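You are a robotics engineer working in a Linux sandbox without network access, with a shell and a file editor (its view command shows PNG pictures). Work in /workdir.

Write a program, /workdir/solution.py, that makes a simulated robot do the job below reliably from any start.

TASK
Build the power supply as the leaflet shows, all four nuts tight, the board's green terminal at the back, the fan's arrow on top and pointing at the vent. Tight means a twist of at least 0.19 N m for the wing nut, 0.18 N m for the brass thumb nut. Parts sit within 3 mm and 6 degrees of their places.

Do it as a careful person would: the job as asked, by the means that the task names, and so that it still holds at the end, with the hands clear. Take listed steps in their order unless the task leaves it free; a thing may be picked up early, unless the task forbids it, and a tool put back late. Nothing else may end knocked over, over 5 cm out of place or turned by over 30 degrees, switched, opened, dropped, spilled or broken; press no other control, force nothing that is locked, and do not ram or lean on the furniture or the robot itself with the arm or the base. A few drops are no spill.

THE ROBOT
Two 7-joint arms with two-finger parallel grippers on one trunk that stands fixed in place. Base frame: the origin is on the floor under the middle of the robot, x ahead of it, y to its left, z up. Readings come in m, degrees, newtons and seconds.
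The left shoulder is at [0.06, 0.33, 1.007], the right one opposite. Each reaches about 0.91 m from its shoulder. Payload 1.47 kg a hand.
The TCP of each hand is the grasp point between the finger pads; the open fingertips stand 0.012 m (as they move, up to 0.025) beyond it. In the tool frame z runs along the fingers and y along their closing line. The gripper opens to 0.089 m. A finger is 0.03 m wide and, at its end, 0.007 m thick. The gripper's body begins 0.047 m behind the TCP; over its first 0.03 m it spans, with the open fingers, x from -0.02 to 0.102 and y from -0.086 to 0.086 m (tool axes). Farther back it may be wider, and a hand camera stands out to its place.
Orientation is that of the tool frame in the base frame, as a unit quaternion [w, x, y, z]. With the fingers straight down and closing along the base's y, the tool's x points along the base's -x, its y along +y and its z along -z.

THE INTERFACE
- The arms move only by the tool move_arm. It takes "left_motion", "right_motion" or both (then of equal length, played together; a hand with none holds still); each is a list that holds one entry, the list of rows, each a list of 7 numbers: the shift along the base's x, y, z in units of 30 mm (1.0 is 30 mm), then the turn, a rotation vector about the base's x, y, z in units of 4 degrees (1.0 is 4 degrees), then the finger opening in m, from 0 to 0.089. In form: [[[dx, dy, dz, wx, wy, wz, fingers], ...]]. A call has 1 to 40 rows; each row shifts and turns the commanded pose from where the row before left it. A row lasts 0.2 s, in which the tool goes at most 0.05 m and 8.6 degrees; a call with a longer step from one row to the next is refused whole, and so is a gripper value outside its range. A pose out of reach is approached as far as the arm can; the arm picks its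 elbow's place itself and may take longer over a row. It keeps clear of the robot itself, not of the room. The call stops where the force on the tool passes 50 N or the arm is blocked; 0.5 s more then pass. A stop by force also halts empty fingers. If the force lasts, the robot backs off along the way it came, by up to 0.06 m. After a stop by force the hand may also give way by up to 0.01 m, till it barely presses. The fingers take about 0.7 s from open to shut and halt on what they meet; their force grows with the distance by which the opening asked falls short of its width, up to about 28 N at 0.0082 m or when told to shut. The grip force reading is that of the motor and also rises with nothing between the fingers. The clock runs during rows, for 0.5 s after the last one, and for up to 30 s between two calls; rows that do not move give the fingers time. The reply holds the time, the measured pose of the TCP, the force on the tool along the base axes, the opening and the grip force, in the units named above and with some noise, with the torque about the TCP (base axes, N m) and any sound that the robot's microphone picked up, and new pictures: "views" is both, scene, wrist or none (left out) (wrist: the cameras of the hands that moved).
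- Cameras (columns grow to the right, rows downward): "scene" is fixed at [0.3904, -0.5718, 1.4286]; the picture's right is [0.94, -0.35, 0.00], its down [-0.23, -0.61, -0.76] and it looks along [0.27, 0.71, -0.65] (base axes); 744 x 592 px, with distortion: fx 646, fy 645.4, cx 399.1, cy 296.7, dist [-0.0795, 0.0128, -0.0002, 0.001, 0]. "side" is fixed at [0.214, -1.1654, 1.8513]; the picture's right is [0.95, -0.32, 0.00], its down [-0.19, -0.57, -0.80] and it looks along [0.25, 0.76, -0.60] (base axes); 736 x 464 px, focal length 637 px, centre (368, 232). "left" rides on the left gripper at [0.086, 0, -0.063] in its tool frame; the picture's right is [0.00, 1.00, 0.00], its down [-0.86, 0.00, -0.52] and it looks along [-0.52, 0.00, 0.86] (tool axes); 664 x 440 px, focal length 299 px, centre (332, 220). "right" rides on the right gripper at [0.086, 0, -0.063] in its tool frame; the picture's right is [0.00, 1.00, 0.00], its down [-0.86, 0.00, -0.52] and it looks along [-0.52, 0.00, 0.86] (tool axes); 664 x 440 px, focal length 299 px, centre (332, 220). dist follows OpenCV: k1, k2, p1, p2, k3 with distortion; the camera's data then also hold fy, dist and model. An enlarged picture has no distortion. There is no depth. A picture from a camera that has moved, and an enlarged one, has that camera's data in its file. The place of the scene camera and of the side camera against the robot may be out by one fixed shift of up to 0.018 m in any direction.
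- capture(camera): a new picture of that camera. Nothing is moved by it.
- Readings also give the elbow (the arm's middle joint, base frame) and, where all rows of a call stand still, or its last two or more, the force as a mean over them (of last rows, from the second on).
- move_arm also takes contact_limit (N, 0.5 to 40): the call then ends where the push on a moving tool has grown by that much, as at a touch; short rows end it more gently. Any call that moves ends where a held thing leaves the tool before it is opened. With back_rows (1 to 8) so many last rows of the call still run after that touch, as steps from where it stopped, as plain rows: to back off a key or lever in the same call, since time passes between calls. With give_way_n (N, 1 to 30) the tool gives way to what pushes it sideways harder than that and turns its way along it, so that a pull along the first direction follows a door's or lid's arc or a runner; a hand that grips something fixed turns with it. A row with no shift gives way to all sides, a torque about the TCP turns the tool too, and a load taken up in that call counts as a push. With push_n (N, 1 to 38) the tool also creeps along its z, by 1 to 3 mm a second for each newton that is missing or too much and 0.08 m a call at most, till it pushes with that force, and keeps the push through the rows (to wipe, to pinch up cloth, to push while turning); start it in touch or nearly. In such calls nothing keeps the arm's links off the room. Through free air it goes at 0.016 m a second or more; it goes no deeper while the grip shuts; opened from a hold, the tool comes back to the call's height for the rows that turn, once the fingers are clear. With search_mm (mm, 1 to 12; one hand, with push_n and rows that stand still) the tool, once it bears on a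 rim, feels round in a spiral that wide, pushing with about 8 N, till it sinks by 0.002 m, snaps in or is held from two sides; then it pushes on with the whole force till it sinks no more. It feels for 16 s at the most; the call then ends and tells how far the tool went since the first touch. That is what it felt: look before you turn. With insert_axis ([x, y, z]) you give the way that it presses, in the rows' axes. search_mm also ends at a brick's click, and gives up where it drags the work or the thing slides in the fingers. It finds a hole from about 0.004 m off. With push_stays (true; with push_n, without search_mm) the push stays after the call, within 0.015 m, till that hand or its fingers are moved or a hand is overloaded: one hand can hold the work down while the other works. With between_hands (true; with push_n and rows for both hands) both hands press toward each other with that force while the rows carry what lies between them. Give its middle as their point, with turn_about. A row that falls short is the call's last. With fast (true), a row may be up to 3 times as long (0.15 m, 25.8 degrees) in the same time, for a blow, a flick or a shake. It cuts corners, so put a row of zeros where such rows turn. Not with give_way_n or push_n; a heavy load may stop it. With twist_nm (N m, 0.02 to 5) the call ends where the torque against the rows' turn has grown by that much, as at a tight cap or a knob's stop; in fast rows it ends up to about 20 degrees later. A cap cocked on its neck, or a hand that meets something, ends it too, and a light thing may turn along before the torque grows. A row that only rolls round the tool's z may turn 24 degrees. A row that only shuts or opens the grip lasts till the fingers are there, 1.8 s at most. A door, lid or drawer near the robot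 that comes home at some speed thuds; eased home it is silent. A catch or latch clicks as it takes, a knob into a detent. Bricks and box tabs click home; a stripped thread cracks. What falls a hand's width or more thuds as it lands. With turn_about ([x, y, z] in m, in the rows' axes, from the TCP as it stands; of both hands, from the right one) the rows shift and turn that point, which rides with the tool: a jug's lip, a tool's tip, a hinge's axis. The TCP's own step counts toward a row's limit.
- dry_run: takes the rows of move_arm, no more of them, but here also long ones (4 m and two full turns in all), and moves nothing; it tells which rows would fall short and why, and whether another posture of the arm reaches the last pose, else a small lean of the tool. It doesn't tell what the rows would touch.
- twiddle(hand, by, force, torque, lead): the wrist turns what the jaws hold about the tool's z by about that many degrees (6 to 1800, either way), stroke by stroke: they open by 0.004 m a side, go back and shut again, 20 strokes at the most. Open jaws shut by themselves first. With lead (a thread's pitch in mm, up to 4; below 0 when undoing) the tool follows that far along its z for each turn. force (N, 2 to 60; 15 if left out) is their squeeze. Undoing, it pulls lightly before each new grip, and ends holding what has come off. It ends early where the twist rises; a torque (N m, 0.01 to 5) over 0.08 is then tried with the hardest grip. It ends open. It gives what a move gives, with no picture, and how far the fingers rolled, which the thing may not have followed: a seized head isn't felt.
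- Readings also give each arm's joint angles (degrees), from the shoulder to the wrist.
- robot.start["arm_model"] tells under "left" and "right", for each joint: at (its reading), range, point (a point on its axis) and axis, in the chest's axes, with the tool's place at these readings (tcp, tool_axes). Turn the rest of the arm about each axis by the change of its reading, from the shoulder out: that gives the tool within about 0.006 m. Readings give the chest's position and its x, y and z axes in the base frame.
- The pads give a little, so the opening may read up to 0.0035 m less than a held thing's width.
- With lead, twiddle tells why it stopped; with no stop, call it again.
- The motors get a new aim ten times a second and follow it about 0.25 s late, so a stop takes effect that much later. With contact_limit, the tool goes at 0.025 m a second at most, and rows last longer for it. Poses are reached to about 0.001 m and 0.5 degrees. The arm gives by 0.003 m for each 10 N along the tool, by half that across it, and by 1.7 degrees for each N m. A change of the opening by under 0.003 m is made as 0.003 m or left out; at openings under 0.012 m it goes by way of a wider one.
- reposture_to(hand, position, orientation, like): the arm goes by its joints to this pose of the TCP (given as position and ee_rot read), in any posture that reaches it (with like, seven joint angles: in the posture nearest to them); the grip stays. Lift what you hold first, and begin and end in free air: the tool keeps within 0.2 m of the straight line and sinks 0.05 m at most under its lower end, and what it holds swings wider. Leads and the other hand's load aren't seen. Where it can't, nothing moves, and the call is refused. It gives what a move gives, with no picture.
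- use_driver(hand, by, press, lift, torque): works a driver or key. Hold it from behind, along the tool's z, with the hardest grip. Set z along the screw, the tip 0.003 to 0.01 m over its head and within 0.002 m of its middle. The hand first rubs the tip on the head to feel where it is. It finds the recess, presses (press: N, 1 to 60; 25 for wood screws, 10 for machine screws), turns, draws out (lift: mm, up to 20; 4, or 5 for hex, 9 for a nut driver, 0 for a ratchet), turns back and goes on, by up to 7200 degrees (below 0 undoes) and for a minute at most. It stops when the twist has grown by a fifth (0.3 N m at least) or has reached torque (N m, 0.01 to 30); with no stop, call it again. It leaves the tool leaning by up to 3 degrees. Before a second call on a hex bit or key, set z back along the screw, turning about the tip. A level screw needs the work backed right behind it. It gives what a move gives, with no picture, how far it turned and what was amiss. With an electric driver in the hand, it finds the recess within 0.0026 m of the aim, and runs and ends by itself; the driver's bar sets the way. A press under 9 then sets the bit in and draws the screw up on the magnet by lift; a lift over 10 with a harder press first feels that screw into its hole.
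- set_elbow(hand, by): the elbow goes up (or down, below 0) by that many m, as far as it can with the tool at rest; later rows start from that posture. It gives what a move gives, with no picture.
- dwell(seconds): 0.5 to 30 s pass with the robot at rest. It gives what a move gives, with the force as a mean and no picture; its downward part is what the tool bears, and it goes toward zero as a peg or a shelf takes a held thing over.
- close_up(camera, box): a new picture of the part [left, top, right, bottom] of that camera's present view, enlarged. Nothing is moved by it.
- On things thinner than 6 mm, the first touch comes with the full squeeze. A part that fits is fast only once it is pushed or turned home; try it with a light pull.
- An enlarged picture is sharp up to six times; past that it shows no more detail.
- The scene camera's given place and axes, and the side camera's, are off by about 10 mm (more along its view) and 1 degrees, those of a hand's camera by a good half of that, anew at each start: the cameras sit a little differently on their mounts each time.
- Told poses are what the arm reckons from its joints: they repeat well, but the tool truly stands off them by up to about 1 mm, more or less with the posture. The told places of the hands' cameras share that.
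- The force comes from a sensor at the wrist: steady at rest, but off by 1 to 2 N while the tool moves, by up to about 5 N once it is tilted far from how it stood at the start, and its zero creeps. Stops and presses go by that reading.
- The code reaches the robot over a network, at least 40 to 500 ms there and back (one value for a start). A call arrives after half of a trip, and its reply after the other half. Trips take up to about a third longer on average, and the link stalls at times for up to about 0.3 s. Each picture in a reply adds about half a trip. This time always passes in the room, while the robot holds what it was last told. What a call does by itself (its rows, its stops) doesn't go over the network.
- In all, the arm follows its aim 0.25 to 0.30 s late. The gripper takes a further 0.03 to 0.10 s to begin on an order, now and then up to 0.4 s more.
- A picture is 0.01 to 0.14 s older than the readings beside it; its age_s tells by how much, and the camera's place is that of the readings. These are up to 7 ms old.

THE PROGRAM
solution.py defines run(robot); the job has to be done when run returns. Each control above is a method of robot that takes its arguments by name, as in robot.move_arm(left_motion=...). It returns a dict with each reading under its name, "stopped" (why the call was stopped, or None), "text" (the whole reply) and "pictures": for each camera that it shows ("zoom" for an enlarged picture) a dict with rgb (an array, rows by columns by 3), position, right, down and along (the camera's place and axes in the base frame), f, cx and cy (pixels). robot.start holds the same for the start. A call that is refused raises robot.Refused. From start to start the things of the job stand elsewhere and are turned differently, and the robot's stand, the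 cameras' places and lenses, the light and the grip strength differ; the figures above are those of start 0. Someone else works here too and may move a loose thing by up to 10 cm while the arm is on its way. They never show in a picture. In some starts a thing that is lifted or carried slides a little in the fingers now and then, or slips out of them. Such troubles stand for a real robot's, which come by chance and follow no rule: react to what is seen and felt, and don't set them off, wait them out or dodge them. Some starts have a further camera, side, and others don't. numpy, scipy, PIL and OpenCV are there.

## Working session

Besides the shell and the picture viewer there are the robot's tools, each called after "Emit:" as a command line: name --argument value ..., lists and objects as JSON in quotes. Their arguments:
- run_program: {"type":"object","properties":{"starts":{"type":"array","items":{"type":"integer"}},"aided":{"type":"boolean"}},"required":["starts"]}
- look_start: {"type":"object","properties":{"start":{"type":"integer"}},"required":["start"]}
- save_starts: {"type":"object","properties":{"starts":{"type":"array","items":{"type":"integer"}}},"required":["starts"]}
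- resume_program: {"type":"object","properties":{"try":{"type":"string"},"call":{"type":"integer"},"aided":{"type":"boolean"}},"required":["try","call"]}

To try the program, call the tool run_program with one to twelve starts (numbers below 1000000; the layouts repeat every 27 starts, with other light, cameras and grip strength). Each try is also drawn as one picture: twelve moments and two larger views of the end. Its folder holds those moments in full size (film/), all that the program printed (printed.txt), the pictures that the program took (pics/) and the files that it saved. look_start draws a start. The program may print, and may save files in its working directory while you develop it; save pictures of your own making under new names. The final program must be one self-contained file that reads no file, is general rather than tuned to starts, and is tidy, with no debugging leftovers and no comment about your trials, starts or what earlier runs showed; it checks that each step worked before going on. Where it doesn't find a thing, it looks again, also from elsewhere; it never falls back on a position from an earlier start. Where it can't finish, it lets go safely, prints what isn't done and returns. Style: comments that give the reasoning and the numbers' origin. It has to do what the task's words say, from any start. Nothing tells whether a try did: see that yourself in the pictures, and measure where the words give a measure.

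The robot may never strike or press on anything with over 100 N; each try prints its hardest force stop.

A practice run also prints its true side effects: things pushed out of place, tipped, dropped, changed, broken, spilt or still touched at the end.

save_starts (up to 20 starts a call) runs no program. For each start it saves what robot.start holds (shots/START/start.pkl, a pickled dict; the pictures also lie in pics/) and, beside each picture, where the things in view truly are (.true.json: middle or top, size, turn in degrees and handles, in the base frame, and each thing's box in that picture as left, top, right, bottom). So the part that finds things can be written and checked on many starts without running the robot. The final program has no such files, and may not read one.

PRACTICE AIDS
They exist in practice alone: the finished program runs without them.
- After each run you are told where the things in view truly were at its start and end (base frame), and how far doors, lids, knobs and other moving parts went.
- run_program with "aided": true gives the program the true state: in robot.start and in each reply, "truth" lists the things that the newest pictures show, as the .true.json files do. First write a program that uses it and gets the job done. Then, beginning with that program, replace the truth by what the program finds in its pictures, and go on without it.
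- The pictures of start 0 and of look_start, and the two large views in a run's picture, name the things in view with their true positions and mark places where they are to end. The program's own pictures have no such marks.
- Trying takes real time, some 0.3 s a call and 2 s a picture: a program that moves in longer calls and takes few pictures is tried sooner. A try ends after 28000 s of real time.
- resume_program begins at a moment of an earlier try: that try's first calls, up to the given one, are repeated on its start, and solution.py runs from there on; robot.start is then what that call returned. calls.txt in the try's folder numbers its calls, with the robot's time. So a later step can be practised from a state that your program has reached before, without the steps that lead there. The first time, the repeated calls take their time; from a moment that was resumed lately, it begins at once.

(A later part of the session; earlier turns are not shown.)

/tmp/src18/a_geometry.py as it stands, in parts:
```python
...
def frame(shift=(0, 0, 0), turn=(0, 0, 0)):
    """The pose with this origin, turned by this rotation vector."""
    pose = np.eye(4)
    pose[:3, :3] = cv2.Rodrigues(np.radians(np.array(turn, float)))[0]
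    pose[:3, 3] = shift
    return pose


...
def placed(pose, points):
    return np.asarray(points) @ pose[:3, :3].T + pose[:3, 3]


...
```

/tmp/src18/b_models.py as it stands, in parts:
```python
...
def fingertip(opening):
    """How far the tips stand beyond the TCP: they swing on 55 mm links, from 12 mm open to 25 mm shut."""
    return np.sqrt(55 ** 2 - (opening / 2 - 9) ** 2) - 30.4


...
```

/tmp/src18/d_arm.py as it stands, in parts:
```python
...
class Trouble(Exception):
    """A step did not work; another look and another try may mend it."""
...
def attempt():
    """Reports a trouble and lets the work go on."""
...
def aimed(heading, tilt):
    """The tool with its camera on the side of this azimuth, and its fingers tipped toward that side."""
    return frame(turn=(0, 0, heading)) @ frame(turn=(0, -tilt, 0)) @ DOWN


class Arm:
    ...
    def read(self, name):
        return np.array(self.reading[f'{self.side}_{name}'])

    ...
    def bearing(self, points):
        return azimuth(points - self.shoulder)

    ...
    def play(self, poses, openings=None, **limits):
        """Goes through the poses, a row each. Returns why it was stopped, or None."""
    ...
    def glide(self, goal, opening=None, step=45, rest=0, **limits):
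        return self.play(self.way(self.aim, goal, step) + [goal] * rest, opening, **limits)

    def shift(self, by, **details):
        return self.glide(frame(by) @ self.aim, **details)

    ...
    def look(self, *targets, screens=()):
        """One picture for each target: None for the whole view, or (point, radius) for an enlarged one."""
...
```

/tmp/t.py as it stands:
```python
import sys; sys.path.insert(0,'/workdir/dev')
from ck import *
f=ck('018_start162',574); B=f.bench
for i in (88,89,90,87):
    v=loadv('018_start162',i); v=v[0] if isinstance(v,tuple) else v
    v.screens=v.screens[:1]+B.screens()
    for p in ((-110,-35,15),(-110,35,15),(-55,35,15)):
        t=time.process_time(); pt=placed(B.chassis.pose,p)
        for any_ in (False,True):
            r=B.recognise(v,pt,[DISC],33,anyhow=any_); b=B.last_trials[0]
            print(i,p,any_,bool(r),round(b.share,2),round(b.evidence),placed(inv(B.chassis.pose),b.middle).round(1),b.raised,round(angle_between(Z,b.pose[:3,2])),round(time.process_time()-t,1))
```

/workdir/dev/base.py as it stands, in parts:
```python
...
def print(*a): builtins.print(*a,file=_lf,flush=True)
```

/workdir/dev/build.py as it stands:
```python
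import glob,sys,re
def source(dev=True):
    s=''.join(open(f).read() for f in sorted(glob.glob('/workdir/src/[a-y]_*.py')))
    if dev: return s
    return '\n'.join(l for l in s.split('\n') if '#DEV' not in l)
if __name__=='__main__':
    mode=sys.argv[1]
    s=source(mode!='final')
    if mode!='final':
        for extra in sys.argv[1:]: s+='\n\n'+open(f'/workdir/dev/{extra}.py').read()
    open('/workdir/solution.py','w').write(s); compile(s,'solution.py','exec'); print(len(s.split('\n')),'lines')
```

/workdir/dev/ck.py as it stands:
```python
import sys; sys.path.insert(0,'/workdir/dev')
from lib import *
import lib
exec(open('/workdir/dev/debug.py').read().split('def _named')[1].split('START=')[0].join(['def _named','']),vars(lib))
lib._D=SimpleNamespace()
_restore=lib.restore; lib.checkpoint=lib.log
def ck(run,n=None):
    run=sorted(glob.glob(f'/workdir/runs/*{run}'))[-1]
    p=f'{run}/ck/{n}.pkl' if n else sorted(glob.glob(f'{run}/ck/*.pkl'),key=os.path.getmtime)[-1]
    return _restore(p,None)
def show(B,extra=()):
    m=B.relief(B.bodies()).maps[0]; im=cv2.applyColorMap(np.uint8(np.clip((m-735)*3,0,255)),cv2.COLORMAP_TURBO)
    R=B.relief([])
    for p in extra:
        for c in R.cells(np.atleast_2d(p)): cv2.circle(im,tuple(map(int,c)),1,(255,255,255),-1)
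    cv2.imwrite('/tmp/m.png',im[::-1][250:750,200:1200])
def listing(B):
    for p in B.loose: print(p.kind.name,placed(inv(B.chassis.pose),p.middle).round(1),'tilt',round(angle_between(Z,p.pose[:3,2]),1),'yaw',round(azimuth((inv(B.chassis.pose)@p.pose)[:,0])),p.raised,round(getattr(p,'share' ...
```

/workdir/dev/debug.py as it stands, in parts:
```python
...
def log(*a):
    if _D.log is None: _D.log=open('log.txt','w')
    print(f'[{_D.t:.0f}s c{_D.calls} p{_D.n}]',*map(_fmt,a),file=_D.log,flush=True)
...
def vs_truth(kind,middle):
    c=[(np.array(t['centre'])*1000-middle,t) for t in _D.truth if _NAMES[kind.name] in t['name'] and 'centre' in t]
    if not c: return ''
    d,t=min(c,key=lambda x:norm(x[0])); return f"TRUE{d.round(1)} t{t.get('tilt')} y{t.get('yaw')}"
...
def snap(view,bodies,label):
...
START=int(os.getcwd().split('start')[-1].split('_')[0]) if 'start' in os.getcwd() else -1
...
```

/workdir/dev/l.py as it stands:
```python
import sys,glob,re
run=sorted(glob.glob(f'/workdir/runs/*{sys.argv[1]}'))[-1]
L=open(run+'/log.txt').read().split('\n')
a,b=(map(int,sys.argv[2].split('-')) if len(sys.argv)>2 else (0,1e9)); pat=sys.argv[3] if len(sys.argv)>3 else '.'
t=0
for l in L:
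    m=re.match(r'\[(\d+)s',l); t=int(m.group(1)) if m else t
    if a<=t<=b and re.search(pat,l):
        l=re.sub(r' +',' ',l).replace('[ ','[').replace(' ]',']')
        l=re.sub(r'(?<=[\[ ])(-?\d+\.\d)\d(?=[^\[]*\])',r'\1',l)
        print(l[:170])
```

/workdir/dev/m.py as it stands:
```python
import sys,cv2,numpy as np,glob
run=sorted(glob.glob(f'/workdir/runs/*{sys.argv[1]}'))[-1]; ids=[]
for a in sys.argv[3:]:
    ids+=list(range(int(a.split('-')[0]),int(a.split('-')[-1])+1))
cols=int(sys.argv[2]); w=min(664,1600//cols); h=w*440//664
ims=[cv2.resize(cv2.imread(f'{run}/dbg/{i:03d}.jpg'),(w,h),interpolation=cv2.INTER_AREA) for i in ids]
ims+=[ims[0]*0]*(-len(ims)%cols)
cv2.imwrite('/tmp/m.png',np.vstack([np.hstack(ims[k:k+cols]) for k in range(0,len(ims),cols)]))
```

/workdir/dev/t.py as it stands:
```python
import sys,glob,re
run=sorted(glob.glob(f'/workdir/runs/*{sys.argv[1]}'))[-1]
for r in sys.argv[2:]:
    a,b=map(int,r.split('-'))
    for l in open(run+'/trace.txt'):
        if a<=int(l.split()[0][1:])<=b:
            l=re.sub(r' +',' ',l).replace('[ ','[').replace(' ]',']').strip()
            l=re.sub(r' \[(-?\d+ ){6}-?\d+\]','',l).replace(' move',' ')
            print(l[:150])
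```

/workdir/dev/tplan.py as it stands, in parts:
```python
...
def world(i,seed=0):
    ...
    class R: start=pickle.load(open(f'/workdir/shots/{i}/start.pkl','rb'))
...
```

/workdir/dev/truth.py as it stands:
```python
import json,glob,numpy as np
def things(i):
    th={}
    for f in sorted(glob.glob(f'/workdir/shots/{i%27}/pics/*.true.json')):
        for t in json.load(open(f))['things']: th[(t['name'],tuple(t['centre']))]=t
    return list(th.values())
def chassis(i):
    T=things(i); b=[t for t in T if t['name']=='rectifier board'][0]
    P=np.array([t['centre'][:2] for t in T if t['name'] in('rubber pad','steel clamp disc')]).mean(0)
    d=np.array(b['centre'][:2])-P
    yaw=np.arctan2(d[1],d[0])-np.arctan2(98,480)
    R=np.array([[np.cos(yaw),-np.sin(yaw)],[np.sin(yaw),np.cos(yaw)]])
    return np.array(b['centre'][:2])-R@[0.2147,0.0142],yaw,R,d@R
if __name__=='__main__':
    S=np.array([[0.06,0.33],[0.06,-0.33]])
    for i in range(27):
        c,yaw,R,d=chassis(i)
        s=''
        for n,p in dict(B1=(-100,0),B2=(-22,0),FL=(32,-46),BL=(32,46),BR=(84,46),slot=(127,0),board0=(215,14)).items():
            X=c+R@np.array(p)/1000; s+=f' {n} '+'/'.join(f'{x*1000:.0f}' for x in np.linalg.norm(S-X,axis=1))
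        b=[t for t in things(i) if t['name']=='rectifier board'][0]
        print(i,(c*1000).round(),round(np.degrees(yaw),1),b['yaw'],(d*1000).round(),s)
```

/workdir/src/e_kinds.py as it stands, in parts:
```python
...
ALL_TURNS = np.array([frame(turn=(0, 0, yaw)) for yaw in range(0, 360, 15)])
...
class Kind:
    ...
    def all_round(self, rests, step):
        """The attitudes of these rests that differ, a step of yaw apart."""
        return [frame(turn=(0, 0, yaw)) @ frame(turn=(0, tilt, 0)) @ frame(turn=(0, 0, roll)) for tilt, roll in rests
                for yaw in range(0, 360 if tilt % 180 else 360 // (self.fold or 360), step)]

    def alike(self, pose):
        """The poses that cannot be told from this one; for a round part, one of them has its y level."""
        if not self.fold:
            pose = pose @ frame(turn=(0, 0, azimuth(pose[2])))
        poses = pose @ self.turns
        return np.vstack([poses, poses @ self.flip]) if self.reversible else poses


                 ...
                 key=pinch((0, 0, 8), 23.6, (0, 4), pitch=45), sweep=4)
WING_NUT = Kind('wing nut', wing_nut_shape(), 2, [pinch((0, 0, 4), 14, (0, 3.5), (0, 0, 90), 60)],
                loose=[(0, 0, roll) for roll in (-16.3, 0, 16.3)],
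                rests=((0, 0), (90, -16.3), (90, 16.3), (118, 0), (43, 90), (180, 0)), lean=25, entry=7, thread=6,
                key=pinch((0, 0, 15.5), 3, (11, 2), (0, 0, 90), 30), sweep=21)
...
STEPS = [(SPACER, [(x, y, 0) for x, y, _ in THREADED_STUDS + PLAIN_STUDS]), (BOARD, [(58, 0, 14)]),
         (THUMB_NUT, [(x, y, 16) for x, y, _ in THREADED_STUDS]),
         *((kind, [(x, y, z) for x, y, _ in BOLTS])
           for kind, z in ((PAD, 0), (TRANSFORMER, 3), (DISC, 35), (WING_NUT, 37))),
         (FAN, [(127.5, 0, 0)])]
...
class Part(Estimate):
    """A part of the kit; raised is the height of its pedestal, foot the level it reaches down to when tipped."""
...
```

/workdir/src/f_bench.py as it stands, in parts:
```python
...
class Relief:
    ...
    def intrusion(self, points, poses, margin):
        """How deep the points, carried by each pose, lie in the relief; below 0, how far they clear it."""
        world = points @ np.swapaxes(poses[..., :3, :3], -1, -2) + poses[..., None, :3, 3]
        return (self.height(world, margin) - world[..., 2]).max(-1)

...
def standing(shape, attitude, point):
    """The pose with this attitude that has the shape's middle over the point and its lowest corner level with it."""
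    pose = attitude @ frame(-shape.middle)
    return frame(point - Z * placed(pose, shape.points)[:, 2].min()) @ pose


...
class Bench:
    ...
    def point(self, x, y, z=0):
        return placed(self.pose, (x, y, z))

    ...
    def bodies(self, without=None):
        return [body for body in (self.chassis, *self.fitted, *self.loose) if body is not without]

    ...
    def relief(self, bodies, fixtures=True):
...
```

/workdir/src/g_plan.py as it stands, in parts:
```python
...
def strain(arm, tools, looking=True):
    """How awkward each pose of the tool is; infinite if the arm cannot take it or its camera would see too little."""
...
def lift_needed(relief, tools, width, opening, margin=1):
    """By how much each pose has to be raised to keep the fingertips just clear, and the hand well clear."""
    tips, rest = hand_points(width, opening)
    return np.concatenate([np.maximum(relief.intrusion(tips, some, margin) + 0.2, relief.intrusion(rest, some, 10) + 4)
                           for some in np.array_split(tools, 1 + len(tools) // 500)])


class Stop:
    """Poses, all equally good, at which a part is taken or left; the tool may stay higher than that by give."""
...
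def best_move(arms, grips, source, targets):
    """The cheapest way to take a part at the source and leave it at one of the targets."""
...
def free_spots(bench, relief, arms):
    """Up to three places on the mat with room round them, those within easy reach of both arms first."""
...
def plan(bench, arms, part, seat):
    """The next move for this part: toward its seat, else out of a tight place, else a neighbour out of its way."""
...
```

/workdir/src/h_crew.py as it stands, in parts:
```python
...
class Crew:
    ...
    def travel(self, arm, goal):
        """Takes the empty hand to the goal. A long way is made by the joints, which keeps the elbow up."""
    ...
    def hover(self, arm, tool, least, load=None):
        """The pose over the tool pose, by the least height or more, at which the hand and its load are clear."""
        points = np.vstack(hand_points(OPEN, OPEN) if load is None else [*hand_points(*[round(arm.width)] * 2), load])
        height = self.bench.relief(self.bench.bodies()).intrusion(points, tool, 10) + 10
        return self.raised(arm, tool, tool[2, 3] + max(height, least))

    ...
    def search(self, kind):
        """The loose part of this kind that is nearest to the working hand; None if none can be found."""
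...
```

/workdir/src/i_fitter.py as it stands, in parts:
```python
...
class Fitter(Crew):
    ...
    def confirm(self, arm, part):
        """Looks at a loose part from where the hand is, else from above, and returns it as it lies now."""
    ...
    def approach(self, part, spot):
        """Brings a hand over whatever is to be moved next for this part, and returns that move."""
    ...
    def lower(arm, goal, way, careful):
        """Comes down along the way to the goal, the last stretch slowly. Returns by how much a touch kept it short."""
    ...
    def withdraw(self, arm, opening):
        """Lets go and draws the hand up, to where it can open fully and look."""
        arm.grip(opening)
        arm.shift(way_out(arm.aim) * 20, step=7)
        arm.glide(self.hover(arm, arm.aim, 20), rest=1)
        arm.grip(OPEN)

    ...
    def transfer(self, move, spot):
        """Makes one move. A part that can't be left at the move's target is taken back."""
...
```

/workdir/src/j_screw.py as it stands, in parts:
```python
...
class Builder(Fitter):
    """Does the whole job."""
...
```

```bash
cd /workdir; python dev/t.py 019_start193 299-303 | cut -c1-260; grep 'c302' runs/019_start193/trace.txt | cut -c100-400; grep -h '^302\|^ *302' runs/019_start193/calls.txt | cut -c1-400; for s in 194 209; do echo == $s; python dev/l.py 019_start$s 0-9999 'plan|take|TEST|TROUBLE' | awk '/plan/{p=$0; next} /take wing/{print p} {print $0}' | cut -c1-110 | sed -E 's/^\[[0-9]*s c[0-9]* //; s/wing nut //; s/final [A-Za-z]* //; s/spare.*//; s/force.*//' | tr '\n' ' ' | sed 's/p[0-9]*\] TEST/\nTEST/g' | cut -c1-190; echo; done
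```

```text
c299 635.2 r  4 [559.4 32.3 814.7] err [0.4 0.4 -0.5] w57.6 g0.0 F [0.1 0.1 0.3] T [-0.01 0.03 -0.02]
c300 638.0 r  9 [559.4 31.8 778.6] err [0.4 -0.1 -0.1] w57.6 g0.0 F [-0.2 -0.3 -0.1] T [0.05 -0.02 -0.01]
c301 640.0 r  5 [559.5 32.2 773.3] err [0.5 0.3 0.6] w57.6 g0.0 F [-0.7 -0.6 1.4] T [0.04 0. 0.02]
c302 641.2 r  2 [561.4 30.8 776.] err [2.4 -1.1 3.3] w47.3 g0.4 F [1. 0.3 0.2] T [-0.04 0.1 0.03] stopped in row 1 (right hand): the force on the tool
c303 643.0 r  4 [560. 32.1 790.7] err [-1.4 1.3 -0.3] w0.0 g22.5 F [-0.1 -0.2 -0.2] T [0.04 -0.01 -0.02]
.1   0.03] [33 41  3 92 -3 46  6] stopped in row 1 (right hand): the force on the tool passed its limit at 50 N (the reading
302 641.2 s move_arm
== 194

TEST 0 tilt 80.19 p47] plan left 16.07 give 5 grip [29.3] [2.6] tilt 0 0  p47] take width 29.30 28.80  
TEST 1 tilt 118.19 p50] plan left 20.59 give 7 grip [35.6] [3.4] tilt -14 70  p50] take width 35.60 36.10  
TEST 2 tilt 118.16 p53] plan right 14.90 give 5 grip [35.2] [1.3] tilt 0 0  p53] take width 35.23 35.60  
TEST 3 tilt 119.80 p57] plan right 21.50 give 7 grip [35.6] [3.4] tilt -13 70  p57] take width 35.60 9.20  
TEST 4 tilt 0.59 p61] plan right 11.54 give 5 grip [35.6] [3.6] tilt 61 -40  p61] take width 35.60 36.10  p61] TROUBLE the slipped out of the fingers 
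TEST 5 tilt 0.77 p67] TROUBLE there is no way to take the wing nut 
TEST 6 tilt 75.69 p79] plan left 24.08 give 5 grip [28.8] [4.0] tilt 0 0  p79] take width 28.82 28.80  
TEST 7 tilt 117.97 p82] plan left 21.09 give 7 grip [35.6] [3.4] tilt -13 70  p82] take width 35.60 0.00  p83] TROUBLE the fingers missed the wing nut 
TEST 8 tilt 118.11 p84] plan left 12.12 give 3 grip [34.8] [3.8] tilt 0 65  p84] take width 34.87 35.20  
TEST 9 tilt 0.99 p87] plan right 7.66 give 5 grip [35.6] [1.0] tilt 46 -35  p87] take width 35.60 36.10  
TEST 10 tilt 118.54 p93] plan left 22.66 give 7 grip [35.6] [3.4] tilt -13 70  p93] take width 35.60 10.30  
TEST 11 tilt 0.77 p97] plan left 8.08 give 5 grip [35.6] [1.0] tilt 45 -35  p97] take width 35.60 36.10  
TEST 0 tilt 0.52 p101] plan right 14.55 give 5 grip [34.8] [6.0] tilt 61 -9  p101] take width 34.87 3.30  
TEST 1 tilt 0.55 p105] plan left 7.77 give 5 grip [35.6] [1.0] tilt 45 -35  p105] take width 35.60 36.10  
TEST 2 tilt 118.30 p111] plan left 24.77 give 7 grip [35.6] [3.5] tilt 44 -40  p111] take width 35.60 0.00  p112] TROUBLE the fingers missed the wing nut 
TEST 3 tilt 118.63 p114] plan right 15.90 give 3 grip [34.8] [3.9] tilt 60 -6  p114] take width 34.87 35.60  
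TEST 4 tilt 0.40 p117] plan right 7.01 give 5 grip [35.6] [1.0] tilt 45 -35  p117] take width 35.60 36.10  
TEST 5 tilt 0.23 p120] plan right 11.80 give 5 grip [35.6] [3.6] tilt 61 -40  p120] take width 35.60 35.60  
TEST 6 tilt 0.25 p123] plan right 11.77 give 5 grip [35.6] [3.6] tilt 61 -40  p123] take width 35.60 36.10  
TEST 7 tilt 90.24 p126] plan right 15.94 give 3 grip [34.8] [3.9] tilt 60 -6  p126] take width 34.87 13.60  
TEST 8 tilt 0.26 p130] plan right 11.56 give 5 grip [35.6] [3.6] tilt 61 -40  p130] take width 35.60 0.00  p131] TROUBLE the fingers missed the wing nut 
TEST 9 tilt 0.72 p133] plan right 6.21 give 5 grip [35.6] [0.8] tilt 30 -40  p133] take width 35.60 36.10  
TEST 10 tilt 118.22 p136] plan right 22.94 give 7 grip [35.6] [3.5] tilt 44 -40  p136] take width 35.60 0.00  p137] TROUBLE the fingers missed the wing nut 
TEST 11 tilt 118.52 p139] plan right 23.35 give 7 grip [35.6] [3.5] tilt 43 -40  p139] take width 35.60 0.00  p140] TROUBLE the fingers missed the wing nut 

== 209

TEST 0 tilt 89.33 p40] plan right 17.88 give 3 grip [35.6] [3.4] tilt 0 65  p40] take width 35.60 14.00  
TEST 1 tilt 43.96 p44] TROUBLE there is no way to take the wing nut 
TEST 2 tilt 42.77 p49] TROUBLE there is no way to take the wing nut 
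TEST 3 tilt 43.13 p60] TROUBLE there is no way to take the wing nut 
TEST 4 tilt 43.50 p65] TROUBLE there is no way to take the wing nut 
TEST 5 tilt 42.40 p70] TROUBLE there is no way to take the wing nut 
TEST 6 tilt 42.89 p73] TROUBLE there is no way to take the wing nut 
TEST 7 tilt 43.10 p76] TROUBLE there is no way to take the wing nut 
TEST 8 tilt 43.11 p81] TROUBLE there is no way to take the wing nut 
TEST 9 tilt 43.42 p86] TROUBLE there is no way to take the wing nut 
TEST 10 tilt 42.48 p91] TROUBLE there is no way to take the wing nut 
TEST 11 tilt 42.91 p94] TROUBLE there is no way to take the wing nut 
TEST 0 tilt 73.03 p98] plan right 24.45 give 5 grip [28.0] [4.2] tilt 0 0  p98] take width 28.03 17.60  
TEST 1 tilt 118.30 p102] plan right 20.39 give 7 grip [35.6] [3.4] tilt -13 70  p102] take width 35.60 36.10  
TEST 2 tilt 118.52 p105] plan right 20.49 give 7 grip [35.6] [3.4] tilt -13 70  p105] take width 35.60 13.70  
TEST 3 tilt 0.19 p109] plan right 12.01 give 5 grip [35.6] [3.6] tilt 61 -40  p109] take width 35.60 0.00  p110] TROUBLE the fingers missed the wing nut 
TEST 4 tilt 0.64 p111] TROUBLE there is no way to take the wing nut 
TEST 5 tilt 0.52 p116] plan left 7.92 give 5 grip [35.6] [2.3] tilt 29 -40  p116] take width 35.60 35.60  
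TEST 6 tilt 118.04 p119] plan right 20.75 give 7 grip [35.6] [3.4] tilt -13 70  p119] take width 35.60 36.10  
TEST 7 tilt 0.56 p122] plan right 11.68 give 5 grip [35.6] [3.6] tilt 61 -40  p122] take width 35.60 3.10  
TEST 8 tilt 118.43 p127] plan right 14.74 give 5 grip [35.5] [1.2] tilt 0 0  p127] take width 35.58 36.10  
TEST 9 tilt 118.57 p130] plan right 19.66 give 7 grip [35.6] [3.4] tilt -13 70  p130] take width 35.60 10.10  
TEST 10 tilt 0.54 p135] TROUBLE the is not where it was 
TEST 11 tilt 0.14 p141] plan left 7.32 give 5 grip [35.6] [1.0] tilt 45 -35  p141] take width 35.60 36.10  
```

```bash
cd /workdir; python dev/l.py 019_start198 0-9999 | awk '/SURVEY/{n++} n>=2' | grep -v 'lower\|chassis\|held\|grip sp' | cut -c1-150 | sed -n 1,60p; python dev/l.py 019_start203 0-9999 'COMB|TROUBLE'
```

```text
[157s c72 p40] SURVEY (boa0.94 fan0.97 rub0.83 rub0.93 spa0.99 spa0.99 spa0.99 spa0.99 ste0.86 ste0.93 thu0.76 thu0.84 tra0.73 tra0.89 win0.84 win0.89
[157s c72 p40] CHECKPOINT 72 survey
[157s c72 p40] plan spacer right 3.28 final True give 12 grip [14.] [1.1] tilt 15 15 spare 309.33
[163s c74 p40] examine True spacer 1.00 49.27 [141.9 -156.9 -0.9] tilt 0.12 0 TRUE[0.2 -0.7 -0.3] t0 y-37.0
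[163s c74 p41] plan spacer right 2.46 final True give 12 grip [14.] [1.1] tilt 15 15 spare 308.04
[173s c79 p41] take spacer width 14.00 13.70 force [-0.6 0. 0.7]
[197s c94 p42] seated spacer 0.90 [0.1 0.2 -0.6] yaw -86.81 TRUE[-0.2 -0.9 -0.7] t0 y-48.0
[197s c94 p43] CHECKPOINT 94 spacer
[197s c94 p43] plan spacer right 2.32 final True give 12 grip [14.] [1.1] tilt 15 15 spare 334.94
[203s c98 p43] examine True spacer 1.00 50.59 [221.8 -168.6 -0.9] tilt 0.08 0 TRUE[0. -0.4 -0.3] t0 y42.0
[203s c98 p44] plan spacer right 1.11 final True give 12 grip [14.] [1.1] tilt 15 15 spare 330.48
[217s c106 p44] take spacer width 14.00 13.70 force [-0.4 0. 1.]
[237s c119 p45] seated spacer 0.86 [-0.2 -0.2 0.2] yaw -87.30 TRUE[-0.5 -1.4 -1.] t0 y81.0
[237s c119 p46] CHECKPOINT 119 spacer
[237s c119 p46] plan spacer right 2.69 final True give 12 grip [14.] [0.5] tilt 0 0 spare 317.40
[243s c123 p46] examine True spacer 1.00 50.24 [345.8 -191.8 -1.4] tilt 0.11 0 TRUE[0.4 -1.1 -0.4] t0 y61.0
[243s c123 p47] plan spacer right 1.27 final True give 12 grip [14.] [0.5] tilt 0 0 spare 318.06
[257s c131 p47] take spacer width 14.00 13.30 force [-0.1 -0.1 0.3]
[265s c134 p47] TROUBLE the spacer slipped out of the fingers
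[270s c139 p47] seated spacer 0.09 [0.0 0.1 11.9] yaw -88.84 TRUE[1.4 -53.1 -1.2] t0 y-48.0
[273s c142 p48] seated spacer 0.06 [-0. -0. -0.0] yaw -88.27 TRUE[2.3 -53.7 -0.9] t0 y-48.0
[275s c145 p49] seated spacer 0.03 [0.0 0.0 6.8] yaw -88.14 TRUE[1.7 -52.7 -1.3] t0 y-48.0
[278s c148 p51] examine False fan 0.27 -12.80 [58.6 128.5 1.3] tilt 89.88 0 
[278s c149 p52] examine False spacer 0.39 0.98 [140.2 174.3 -11.4] tilt 52.12 0 
[278s c150 p53] examine False spacer 0.73 18.75 [93.1 184.3 -10.9] tilt 127.33 0 
[288s c152 p54] examine False spacer 0.61 6.13 [85.2 41.6 20.3] tilt 0.50 0 
[291s c154 p55] examine True spacer 0.97 47.68 [126.9 -12.7 6.9] tilt 0.27 0 TRUE[0.6 -1. -1.2] t180 y158.0
[291s c154 p56] TROUBLE there is no way to take the spacer
[302s c159 p57] examine True transformer 0.78 122.21 [-415.6 -75.8 2.4] tilt 16.70 0 TRUE[-0. -0.5 0.2] t17 y58.0
[302s c160 p58] examine False transformer 0.20 -35.59 [-292.2 -215.5 13.4] tilt 90.83 0 
[302s c161 p59] examine False transformer 0.40 17.00 [-391.8 -161.8 21.4] tilt 95.65 0 
[326s c169 p61] examine True spacer 0.98 48.47 [127.1 -12.3 6.9] tilt 0.21 0 TRUE[0.2 -0.9 -1.2] t180 y158.0
[326s c169 p62] TROUBLE there is no way to take the spacer
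[332s c172 p63] examine False rubber pad 0.00 -0.00 [210.9 49.1 -7.3] tilt 0.04 0 
[332s c173 p64] examine False spacer 0.50 5.58 [93.2 182.7 -10.1] tilt 128.88 0 
[332s c174 p65] examine True spacer 0.97 44.68 [126.8 -12.7 6.9] tilt 0.15 0 TRUE[0.6 -1.1 -1.2] t180 y158.0
[332s c174 p66] TROUBLE there is no way to take the spacer
[349s c177 p67] examine True spacer 0.96 39.55 [127.1 -13. 6.9] tilt 0.13 0 TRUE[0.8 -0.8 -1.2] t180 y158.0
[349s c178 p68] examine False spacer 0.34 0.37 [130.8 -45.3 7.0] tilt 90.00 0 
[349s c178 p69] TROUBLE there is no way to take the spacer
[364s c181 p70] examine False fan 0.31 -6.19 [154.6 145.6 -10.7] tilt 90.49 0 
[364s c182 p71] examine False fan 0.25 -11.95 [179.6 69.5 1.0] tilt 90.00 0 
[364s c183 p72] examine False spacer 0.19 -10.77 [141.1 175.9 -14.1] tilt 90.04 0 
[376s c185 p73] examine True spacer 0.97 45.30 [126.9 -13.0 6.9] tilt 0.22 0 TRUE[0.9 -1. -1.2] t180 y158.0
[376s c185 p74] TROUBLE there is no way to take the spacer
[381s c188 p75] examine True spacer 0.95 37.97 [126.5 -12.9 6.9] tilt 0.22 0 TRUE[0.8 -1.4 -1.2] t180 y158.0
[381s c189 p76] examine False spacer 0.31 -2.47 [195.5 -208.1 -12.4] tilt 71.38 0 
[381s c189 p77] TROUBLE there is no way to take the spacer
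[399s c193 p78] examine True spacer 0.96 44.61 [126.9 -12.9 6.9] tilt 0.19 0 TRUE[0.8 -1. -1.2] t180 y158.0
[399s c193 p79] TROUBLE there is no way to take the spacer
[404s c196 p80] examine False rubber pad 0.38 1.11 [207.4 43.7 3.5] tilt 0.09 11 
[404s c197 p81] examine False spacer 0.55 9.82 [101.1 184.0 -10.5] tilt 49.00 0 
[412s c199 p82] examine True spacer 0.95 43.91 [127.2 -12.9 6.9] tilt 0.22 0 TRUE[0.8 -0.7 -1.2] t180 y158.0
[412s c199 p83] TROUBLE there is no way to take the spacer
[418s c202 p84] examine True spacer 0.98 41.75 [126.7 -12.4 6.9] tilt 0.14 0 TRUE[0.3 -1.2 -1.2] t180 y158.0
[418s c203 p85] examine False spacer 0.29 -1.30 [134.1 -44.8 7.0] tilt 90.00 0 
[418s c203 p86] TROUBLE there is no way to take the spacer
[434s c206 p87] examine False rubber pad 0.00 -21.69 [121.3 64.0 1.5] tilt 0.00 0 
[434s c207 p88] examine False fan 0.35 2.34 [178.7 69.2 1.0] tilt 89.97 0 
[434s c208 p89] examine False spacer 0.63 13.90 [154.3 187.9 -10.2] tilt 52.25 0 
[344s c187 p64] TROUBLE there is no way to take the spacer
[497s c282 p83] COMB spacer ((0.57 [119.6 26.8 42.4]))
[796s c474 p104] COMB thumb nut ()
[1025s c629 p122] COMB rubber pad ()
[1153s c708 p138] COMB transformer ()
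[1252s c775 p154] COMB steel disc ()
[1582s c936 p175] COMB wing nut ()
```

```bash
cd /workdir; python dev/l.py 019_start209 0-9999 'plan|TEST' | sed -n 4,9p; sed -n 14,32p src/b_models.py; sed -n 84,109p src/b_models.py; grep -n -A48 '^class Relief' src/*.py | cut -d- -f3- | cut -c1-130; python dev/m.py 019_start198 3 55 61 50; ls runs/019_start198/ck
```

```text
[182s c101 p43] TEST 1 tilt 43.96
[182s c101 p43] plan wing nut right 4.90 final True give 0 grip [14.] [1.3] tilt 3 45 spare 327.24
[196s c105 p44] plan wing nut right 4.69 final True give 0 grip [14.] [2.8] tilt -4 30 spare 305.48
[203s c113 p48] TEST 2 tilt 42.77
[203s c113 p48] plan wing nut right 3.31 final True give 0 grip [14.] [0.8] tilt -13 30 spare 305.80
[217s c117 p49] plan wing nut right 1.94 final True give 0 grip [14.] [0.8] tilt -13 30 spare 303.86


def chassis_shape():
    walls = [box((-145, -142), (-78, 78), (0, 26)), box((142, 145), (-77, 77), (0, 63.3)),
             box((-145, 145), (-80, -77), (0, 12.6)), box((-145, 145), (77, 80), (0, 26.3))]
    for side in (-1, 1):
        # The fan's guides: a cheek and a lip, each with a lead-in at the top.
        cheek = [box((114, 143), (side * 34.9, side * inner), (z,)) for inner, z in ((31, 0), (31, 31.5), (33, 35.4))]
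        lip = [box((114, inner), (side * 34.9, side * 24), (z,)) for inner, z in ((117, 0), (117, 31.5), (115, 35.4))]
        walls += [np.vstack(cheek), np.vstack(lip)]
    studs = [lathe([(3, 0), (3, top - 1.4), (1.9, top)], (x, y), 16)
             for x, y, top in BOLTS + THREADED_STUDS + PLAIN_STUDS]
    return Shape(studs, walls, step=3)


def holes(radius, height):
    return [(ring(radius, 0, corners=20), -Z), (ring(radius, height, corners=20), Z)]


@functools.cache
def fingers(opening, links=True):
    """Both fingers in the tool frame."""
    half, tip = opening / 2, fingertip(opening)

    def slab(half_width, ys, end, corner):
        return np.vstack([box((-half_width + inset, half_width - inset), ys, (end - back,))
                          for inset, back in ((corner, 0), (0.3 * corner, 0.3 * corner), (0, corner), (0, 40))])

    solids = []
    for side in (-1, 1):
        inner = side * half
        solids += [slab(14.5, (inner, inner + side * 2.3), tip - 0.85, 2.1),  # rubber pad
                   slab(15.8, (inner + side * 1.8, inner + side * 7), tip, 2.7),  # steel plate
                   box((-7.8, 7.8), (inner + side * 4, inner + side * 14), (tip - 10.8, tip - 44))]  # rib
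        if links:
            knuckle = side * (60 + 0.6 * half), -47 - 0.0005 * half ** 2.83
            solids.append(np.vstack([box((-14, 14), (inner + side * 2, inner + side * 18), (tip - 40, tip - 52)),
                                     box((-14, 14), (knuckle[0] - side * 30, knuckle[0]), (knuckle[1],))]))
    return Shape(black=solids, step=3)


HAND = Shape([np.vstack([box((-27, 27), (-53, 53), (-47,)), box((-38, 38), (-53, 53), (-150,))]),  # body
              box((27, 113), (-16, 16), (-58, -110)),  # camera on its stalk
              box((-59, -27), (-18, 18), (-82, -150)),  # connector
              lathe([(52, -150), (52, -300)], corners=12)], step=12)  # wrist
src/f_bench.py:7:class Relief:
    """The height of the bench and of the solids on it, mapped in the given frame, a millimetre to a cell."""

    def __init__(self, origin, solids):
        self.into = frame((700, 400, 0)) @ inv(origin)
        self.maps = {0: np.full((900, 1400), TABLE_Z, np.float32)}
        for corners in sorted(solids, key=lambda corners: corners[:, 2].max()):
            cv2.fillConvexPoly(self.maps[0], cv2.convexHull(self.cells(corners)), corners[:, 2].max())

    def cells(self, points):
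        return (points @ self.into[:2, :3].T + self.into[:2, 3] + 0.5).astype(np.int32)

    def height(self, points, margin=0):
        """The greatest height within the margin of each point; with a margin below 0, the least."""
        if margin not in self.maps:
            reach = cv2.getStructuringElement(cv2.MORPH_ELLIPSE, (2 * abs(margin) + 1,) * 2)
            self.maps[margin] = (cv2.dilate if margin > 0 else cv2.erode)(self.maps[0], reach)
        cells = self.cells(points)
        return self.maps[margin][cells[..., 1].clip(0, 899), cells[..., 0].clip(0, 1399)]

    def intrusion(self, points, poses, margin):
        """How deep the points, carried by each pose, lie in the relief; below 0, how far they clear it."""
        world = points @ np.swapaxes(poses[..., :3, :3], -1, -2) + poses[..., None, :3, 3]
        return (self.height(world, margin) - world[..., 2]).max(-1)

    def gap(self, part):
        """How far the part floats over the ground (or lies in it, below 0), giving it the benefit of the doubt."""
        low, high = (-self.intrusion(part.shape.points, part.pose, margin) - part.raised for margin in (2, -2))
        return max(low, 0) + min(high, 0)


def standing(shape, attitude, point):
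    """The pose with this attitude that has the shape's middle over the point and its lowest corner level with it."""
    pose = attitude @ frame(-shape.middle)
    return frame(point - Z * placed(pose, shape.points)[:, 2].min()) @ pose


def read_arrow(fan):
    """Turns the fan's pose to suit the white arrow and label in its views. Returns whether no doubt is left."""
    arrow = box(range(-7, 8), range(-8, 9), (60,))
    arrow = arrow[abs(arrow[:, 1]) < np.where(arrow[:, 0] < 0.8, 3.2, 1.17 * (8 - arrow[:, 0]))]
    marks = [(arrow, box((-5, 5), (-18, -13, 13, 18), (60,)), Z),
             (box((10,), range(-6, 7, 2), range(24, 37, 2)), box((10,), (-24, 24), (6, 54)), X)]
    poses = [fan.pose @ roll @ frame(turn=yaw * Z) for roll in FAN_ROLLS for yaw in (0, 180)]
    votes = np.zeros(len(poses))
    for (i, pose), view, (white, black, normal) in itertools.product(enumerate(poses), fan.views, marks):
        if angle_between(pose[:3, :3] @ normal, view.camera[:3, 3] - placed(pose, white[0])) < 75:
            pixels = [view.project(placed(pose, spots[view.shows(spots, fan.shape, pose)]))[0].round().astype(int)
                      for spots in (white, black)]
119.pkl
72.pkl
94.pkl
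```

View /tmp/m.png

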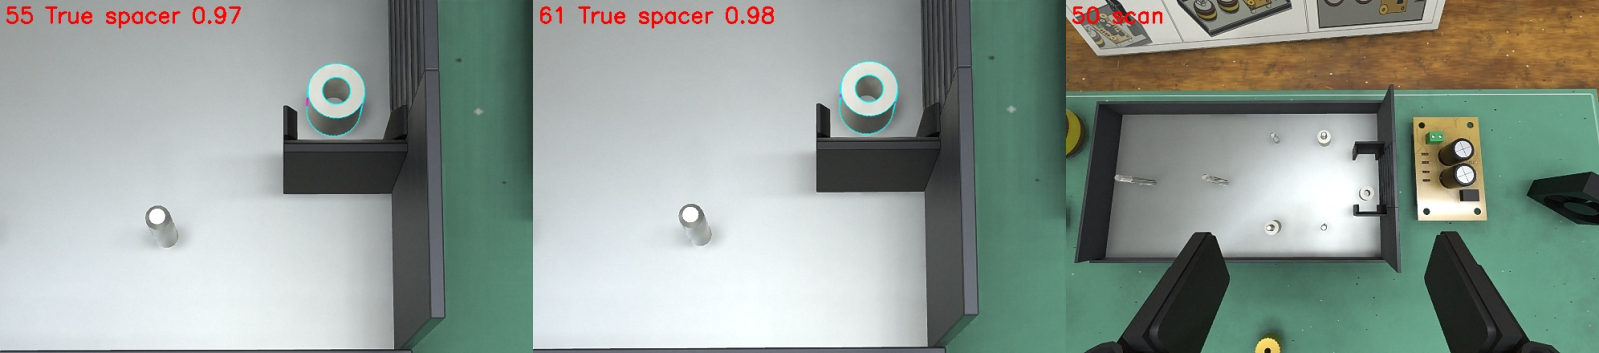

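```bash
cd /workdir; grep -h 'slipped out' runs/01[6-9]_start*/log.txt | sed -E 's/.*TROUBLE the //' | sort | uniq -c; ls -d runs/01[6-9]_* | wc -l; for r in runs/01[6-9]_start*; do awk -v r=$(basename $r) '/TROUBLE.*slipped out/{k=$0; sub(/.*TROUBLE the /,"",k); sub(/ slipped.*/,"",k); w=1; next} w&&index($0,"examine True " k){print r, $0; w=0} w&&/CHECKPOINT/{print r,k,"not seen before next"; w=0}' $r/log.txt | sed -E 's/ +/ /g; s/\[[0-9]+s c[0-9]+ p[0-9]+\] examine True//' | cut -c1-90; done
cat > dev/tstuck.py <<'EOF'
import sys; sys.path.insert(0,'/workdir/dev')
from tplan import *
def cases(stage,n,layout=9):
    rng=np.random.default_rng(stage)
    arms,B=world(layout)
    for j,(k,seats) in enumerate(STEPS[:stage+1]):
        for s in seats[:len(seats)//2] if j==stage else seats:
            part=[p for p in B.loose if p.kind is k][0]; B.loose.remove(part); part.pose=B.seat(s); B.fitted.append(part)
    k=STEPS[stage][0]; seat=B.seat(STEPS[stage][1][-1]); R=B.relief(B.bodies())
    while n:
        rest=k.rests[rng.integers(len(k.rests)) if k is not WING_NUT else rng.integers(4)]
        p=B.point(rng.uniform(-142,142),rng.uniform(-77,77))
        part=Part(k,standing(k.shape,frame(turn=Z*rng.random()*360)@k.all_round([rest],360)[0],p))
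        if R.intrusion(k.shape.points,part.pose,0)>0.5: continue
        n-=1; B.loose.append(part); yield arms,B,part,seat,rest; B.loose.remove(part)
if __name__=='__main__':
  for stage in map(int,sys.argv[2:]):
    bad=[]; t0=time.process_time(); N=int(sys.argv[1]); cl=0
    for arms,B,part,seat,rest in cases(stage,N):
        m=plan(B,arms,part,seat)
        if m is None: bad.append((*placed(inv(B.pose),part.middle)[:2].round().astype(int).tolist(),rest[0]))
        else: cl+=m.cost>16
    print(part.kind.name,len(bad),'of',N,'costly',cl,bad,round(time.process_time()-t0),flush=True)
EOF
(timeout 560 python dev/tstuck.py 40 0 3 5 > /tmp/a.txt 2>&1 &  timeout 560 python dev/tstuck.py 30 2 6 > /tmp/b.txt 2>&1; wait); cat /tmp/a.txt /tmp/b.txt
```

```text
      1 board slipped out of the fingers
      4 spacer slipped out of the fingers
      3 steel disc slipped out of the fingers
      3 thumb nut slipped out of the fingers
      1 transformer slipped out of the fingers
      4 wing nut slipped out of the fingers
48
016_start1  wing nut 0.86 77.39 [ -33.47 -188.56 -2.54] tilt 90.41 0 TRUE[-0.1 1. -0. ] t9
017_start138  transformer 0.93 184.83 [-350.83 68.59 6.79] tilt 0.55 0 TRUE[ 0.1 -0.9 0.2]
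017_start152  thumb nut 0.80 50.09 [ 138.28 -166.27 -1.26] tilt 0.14 0 TRUE[-0.5 -0.3 0.2]
017_start153  thumb nut 0.71 39.67 [ 145.17 -184.08 -0.88] tilt 1.01 0 TRUE[0.3 0.4 0.1] t
017_start24  wing nut 0.84 67.44 [ -43.79 -177.22 0.63] tilt 0.48 0 TRUE[ 1. 0.1 -0.1] t0 
018_start162  steel disc 0.93 110.96 [-315.46 -41.19 3.66] tilt 1.03 11 TRUE[ 0.2 0.3 -0.5
018_start167  spacer 0.99 40.70 [ 246.82 -187.14 -2.61] tilt 0.55 0 TRUE[-0.1 0.1 -0.1] t0
018_start181  board 0.92 362.20 [187.59 13.7 18.22] tilt 18.39 0 TRUE[-0. -0. -0.9] t18 y-
018_start183  spacer 0.97 45.28 [ 283.58 -197.81 -0.78] tilt 89.48 0 TRUE[ 0.1 0. -1.4] t9
018_start188  spacer 0.99 40.63 [ 130.79 -213.42 -12.43] tilt 0.50 0 TRUE[ 0.8 -0. -0.1] t
018_start188  thumb nut 0.88 59.93 [ 149.52 -157.76 -0.91] tilt 0.13 0 TRUE[ 0.4 0.2 -0. ]
019_start193  steel disc 0.89 109.38 [ 90.46 -168.78 -5.7 ] tilt 1.62 0 TRUE[ 0.8 0.3 -0.5
019_start194  wing nut 0.79 60.12 [ 219.43 -128.22 1.05] tilt 0.77 0 TRUE[ 0.5 -0. -0.2] t
019_start197  steel disc 0.96 134.51 [-314.84 -41.32 3.08] tilt 0.02 11 TRUE[-0.1 -0.5 -0.
019_start198  spacer 0.97 47.68 [126.95 -12.78 6.94] tilt 0.27 0 TRUE[ 0.6 -1. -1.2] t180 
spacer 6 of 40 costly 2 [(89, 64, 90), (121, -9, 90), (128, -6, 0), (130, -54, 90), (86, 65, 90), (122, -67, 90)] 46
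rubber pad 0 of 40 costly 2 [] 11
steel disc 0 of 40 costly 7 [] 21
thumb nut 2 of 30 costly 14 [(120, -4, 50), (109, 9, 180)] 351
wing nut 14 of 30 costly 13 [(-125, -40, 0), (10, 57, 0), (-118, 54, 90), (116, 50, 90), (-125, 41, 118), (6, 44, 0), (-7, -54, 118), (-120, 57, 90), (-117, -50, 90), (105, 60, 90), (125, -54, 90), (9, -50, 90), (103, -55, 0), (121, 11, 118)] 55
```

```bash
cd /workdir; python dev/l.py 019_start197 0-9999 | awk '/slipped out/{n++} n' | grep -v 'examine False\|chassis\|held' | head -24 | cut -c1-150
cat > dev/b20.py <<'EOF'
PARTS={s:((5,0),) for s in range(216,260)}
OVER=()
_rng=np.random.default_rng(START if START>0 else 0)
_plan=plan
def _lay(bench,arms,part,seat):
    kind,relief=part.kind,bench.relief(bench.bodies(without=part))
    for spot in free_spots(bench,relief,arms[1:]):
        stops=[Stop(np.array([standing(kind.shape,a,spot) for a in ALL_TURNS]),relief,5)]
        m=best_move(arms[1:],kind.grips,Stop(kind.alike(part.pose),relief,taking=True),stops); m.part=part
        if np.isfinite(m.cost): return m
VARIANTS=[(0,2.5,47.3),(0,8,47.3),(12,2.5,0),(12,2.5,47.3),(25,2.5,0),(25,2.5,47.3),(40,2.5,0),(40,2.5,47.3),(25,7,47.3),(55,2.5,47.3),(33,0.5,47.3),(5,4,47.3)]
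def _do_step(self,kind,spot):
    global plan
    plan=_lay; bench=self.bench
    self.transfer(self.approach(self.search(kind),spot),spot)
    arm=self.arms[1]; part=[p for p in bench.loose if p.kind is kind and not p.raised][0]; home=part.middle
    for i in _rng.permutation(len(VARIANTS)):
        tilt,deeper,shut=VARIANTS[i]
        with attempt():
            relief=bench.relief(bench.bodies(without=part))
            def tools_for(part):
                tools=np.array([frame(part.middle)@aimed(arm.bearing(part.middle)+h,tilt)@frame((min(tilt*2,12.5),0,0.85-fingertip(48))) for h in range(-90,91,15)])
                lifts=lift_needed(relief,tools,48,58); tools[:,2,3]+=lifts
                return tools,strain(arm,tools)+100*(lifts>3),lifts
            tools,c,lifts=tools_for(part); j=c.argmin()
            self.travel(arm,self.hover(arm,tools[j],30)); part=self.confirm(arm,part)
            tools,c,lifts=tools_for(part); tool=tools[j]
            arm.glide(frame(Z*(arm.aim-tool)[2,3])@tool,54,rest=3)
            self.lower(arm,tool,Z,3); arm.glide(frame(-deeper*Z)@tool,step=2,rest=1); f0=arm.read('ft_force')[2]
            s=arm.play([arm.aim]*5,[50.5,50.5,shut,shut,shut]); w1,f1,g1=arm.width,arm.read('ft_force')[2],arm.read('gripper_force')
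            arm.glide(frame(4*Z)@tool,step=2); w2=arm.width
            s2=arm.play([arm.aim]*2,0); w3=arm.width; arm.shift(20*Z,step=10); arm.shift(25*X,step=25); arm.shift(-25*X,step=25)
            v,=arm.look((placed(arm.pose,20*Z),45)); snap(v,[],f'{tilt} {deeper} {shut}')
            log('VAR',tilt,deeper,shut,'lift',lifts[j],'F',f0,f1,'g',g1,'w',w1,w2,w3,arm.width,str(s)[30:90],str(s2)[30:90],vs_truth(kind,part.middle))
            arm.glide(frame(0.5*Z)@tool,step=6,rest=1) if arm.width>2 else None
            self.withdraw(arm,58)
    raise Trouble('test over')
Builder.do_step=_do_step
EOF
python dev/build.py debug stage1 b20
```

```text
[930s c584 p94] TROUBLE the steel disc slipped out of the fingers
[936s c589 p94] seated steel disc 0.57 [0.3 -0.1 8.5] yaw -106.42 TRUE[3.6 78.6 -1.] t0 y-121.0
[938s c592 p95] seated steel disc 0.25 [-0.0 -0.0 4.6] yaw -93.90 TRUE[3.7 78.9 -0.8] t0 y-121.0
[941s c595 p96] seated steel disc 0.16 [-0.0 -0.0 4.1] yaw -86.89 TRUE[3.6 78.7 -1.3] t0 y-121.0
[947s c600 p98] examine True steel disc 0.96 134.51 [-314.8 -41.3 3.0] tilt 0.02 11 TRUE[-0.1 -0.5 -0.3] t0 y-89.0
[947s c603 p102] plan steel disc left 1.72 final True give 5 grip [48.] [0.9] tilt 15 15 spare 182.32
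[954s c605 p102] examine True steel disc 0.92 127.39 [-314.7 -41.4 3.3] tilt 1.11 11 TRUE[-0. -0.4 -0.5] t0 y-89.0
[954s c605 p103] plan steel disc left 1.30 final True give 5 grip [48.] [0.5] tilt 16 15 spare 194.02
[965s c612 p103] lower [-0.5 -0.3 -0.1] [1.3 0.1 -0.6] None
[966s c613 p103] take steel disc width 48.00 46.40 force [1.3 0.1 -0.5]
[972s c616 p103] grip steel disc 0 0.85 0.85 [-0.2 0.0 0.4] [-0.3 2.6 -0.2]
[978s c620 p104] lower [-0.1 -0.2 -0.3] [1. 0. -0.5] None
[982s c625 p104] seated steel disc 1.00 [0.1 -0.1 -0.7] yaw -92.51 TRUE[-0.4 -0.1 -0.9] t0 y-97.0
[982s c625 p105] CHECKPOINT 625 steel disc
[982s c625 p105] plan wing nut left 22.02 final False give 7 grip [34.8] [3.6] tilt 0 55 spare 155.67
[989s c629 p105] examine True wing nut 0.83 73.43 [-112.5 -113.1 -1.9] tilt 90.21 0 TRUE[-1. -0. 0.1] t90 y116.0
[989s c629 p106] plan wing nut left 20.65 final False give 7 grip [34.8] [3.6] tilt 0 55 spare 156.54
[1001s c636 p106] lower [-0.0 -0.2 0.3] [0.3 -0.1 -0.3] None
[1002s c637 p106] take wing nut width 34.87 35.30 force [0.4 -0.3 1.4]
[1007s c640 p106] grip wing nut 0 0.89 0.89 [-0.4 0.1 0.4] [-0.1 0.2 -0.0]
[1013s c644 p107] lower [0.5 -0.2 -0.2] [3.4 -0.9 -1.2] None
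[1018s c649 p107] examine True wing nut 0.85 70.09 [61.6 -174.1 0.4] tilt 1.31 0 TRUE[-0.2 -0.4 -0.4] t0 y82.0
[1018s c649 p108] plan wing nut left 2.82 final True give 0 grip [14.] [1.5] tilt 14 15 spare 154.29
[1026s c653 p108] examine True wing nut 0.89 69.02 [61.5 -173.8 0.1] tilt 0.29 0 TRUE[-0.4 -0.5 -0.1] t0 y82.0
2086 lines
```

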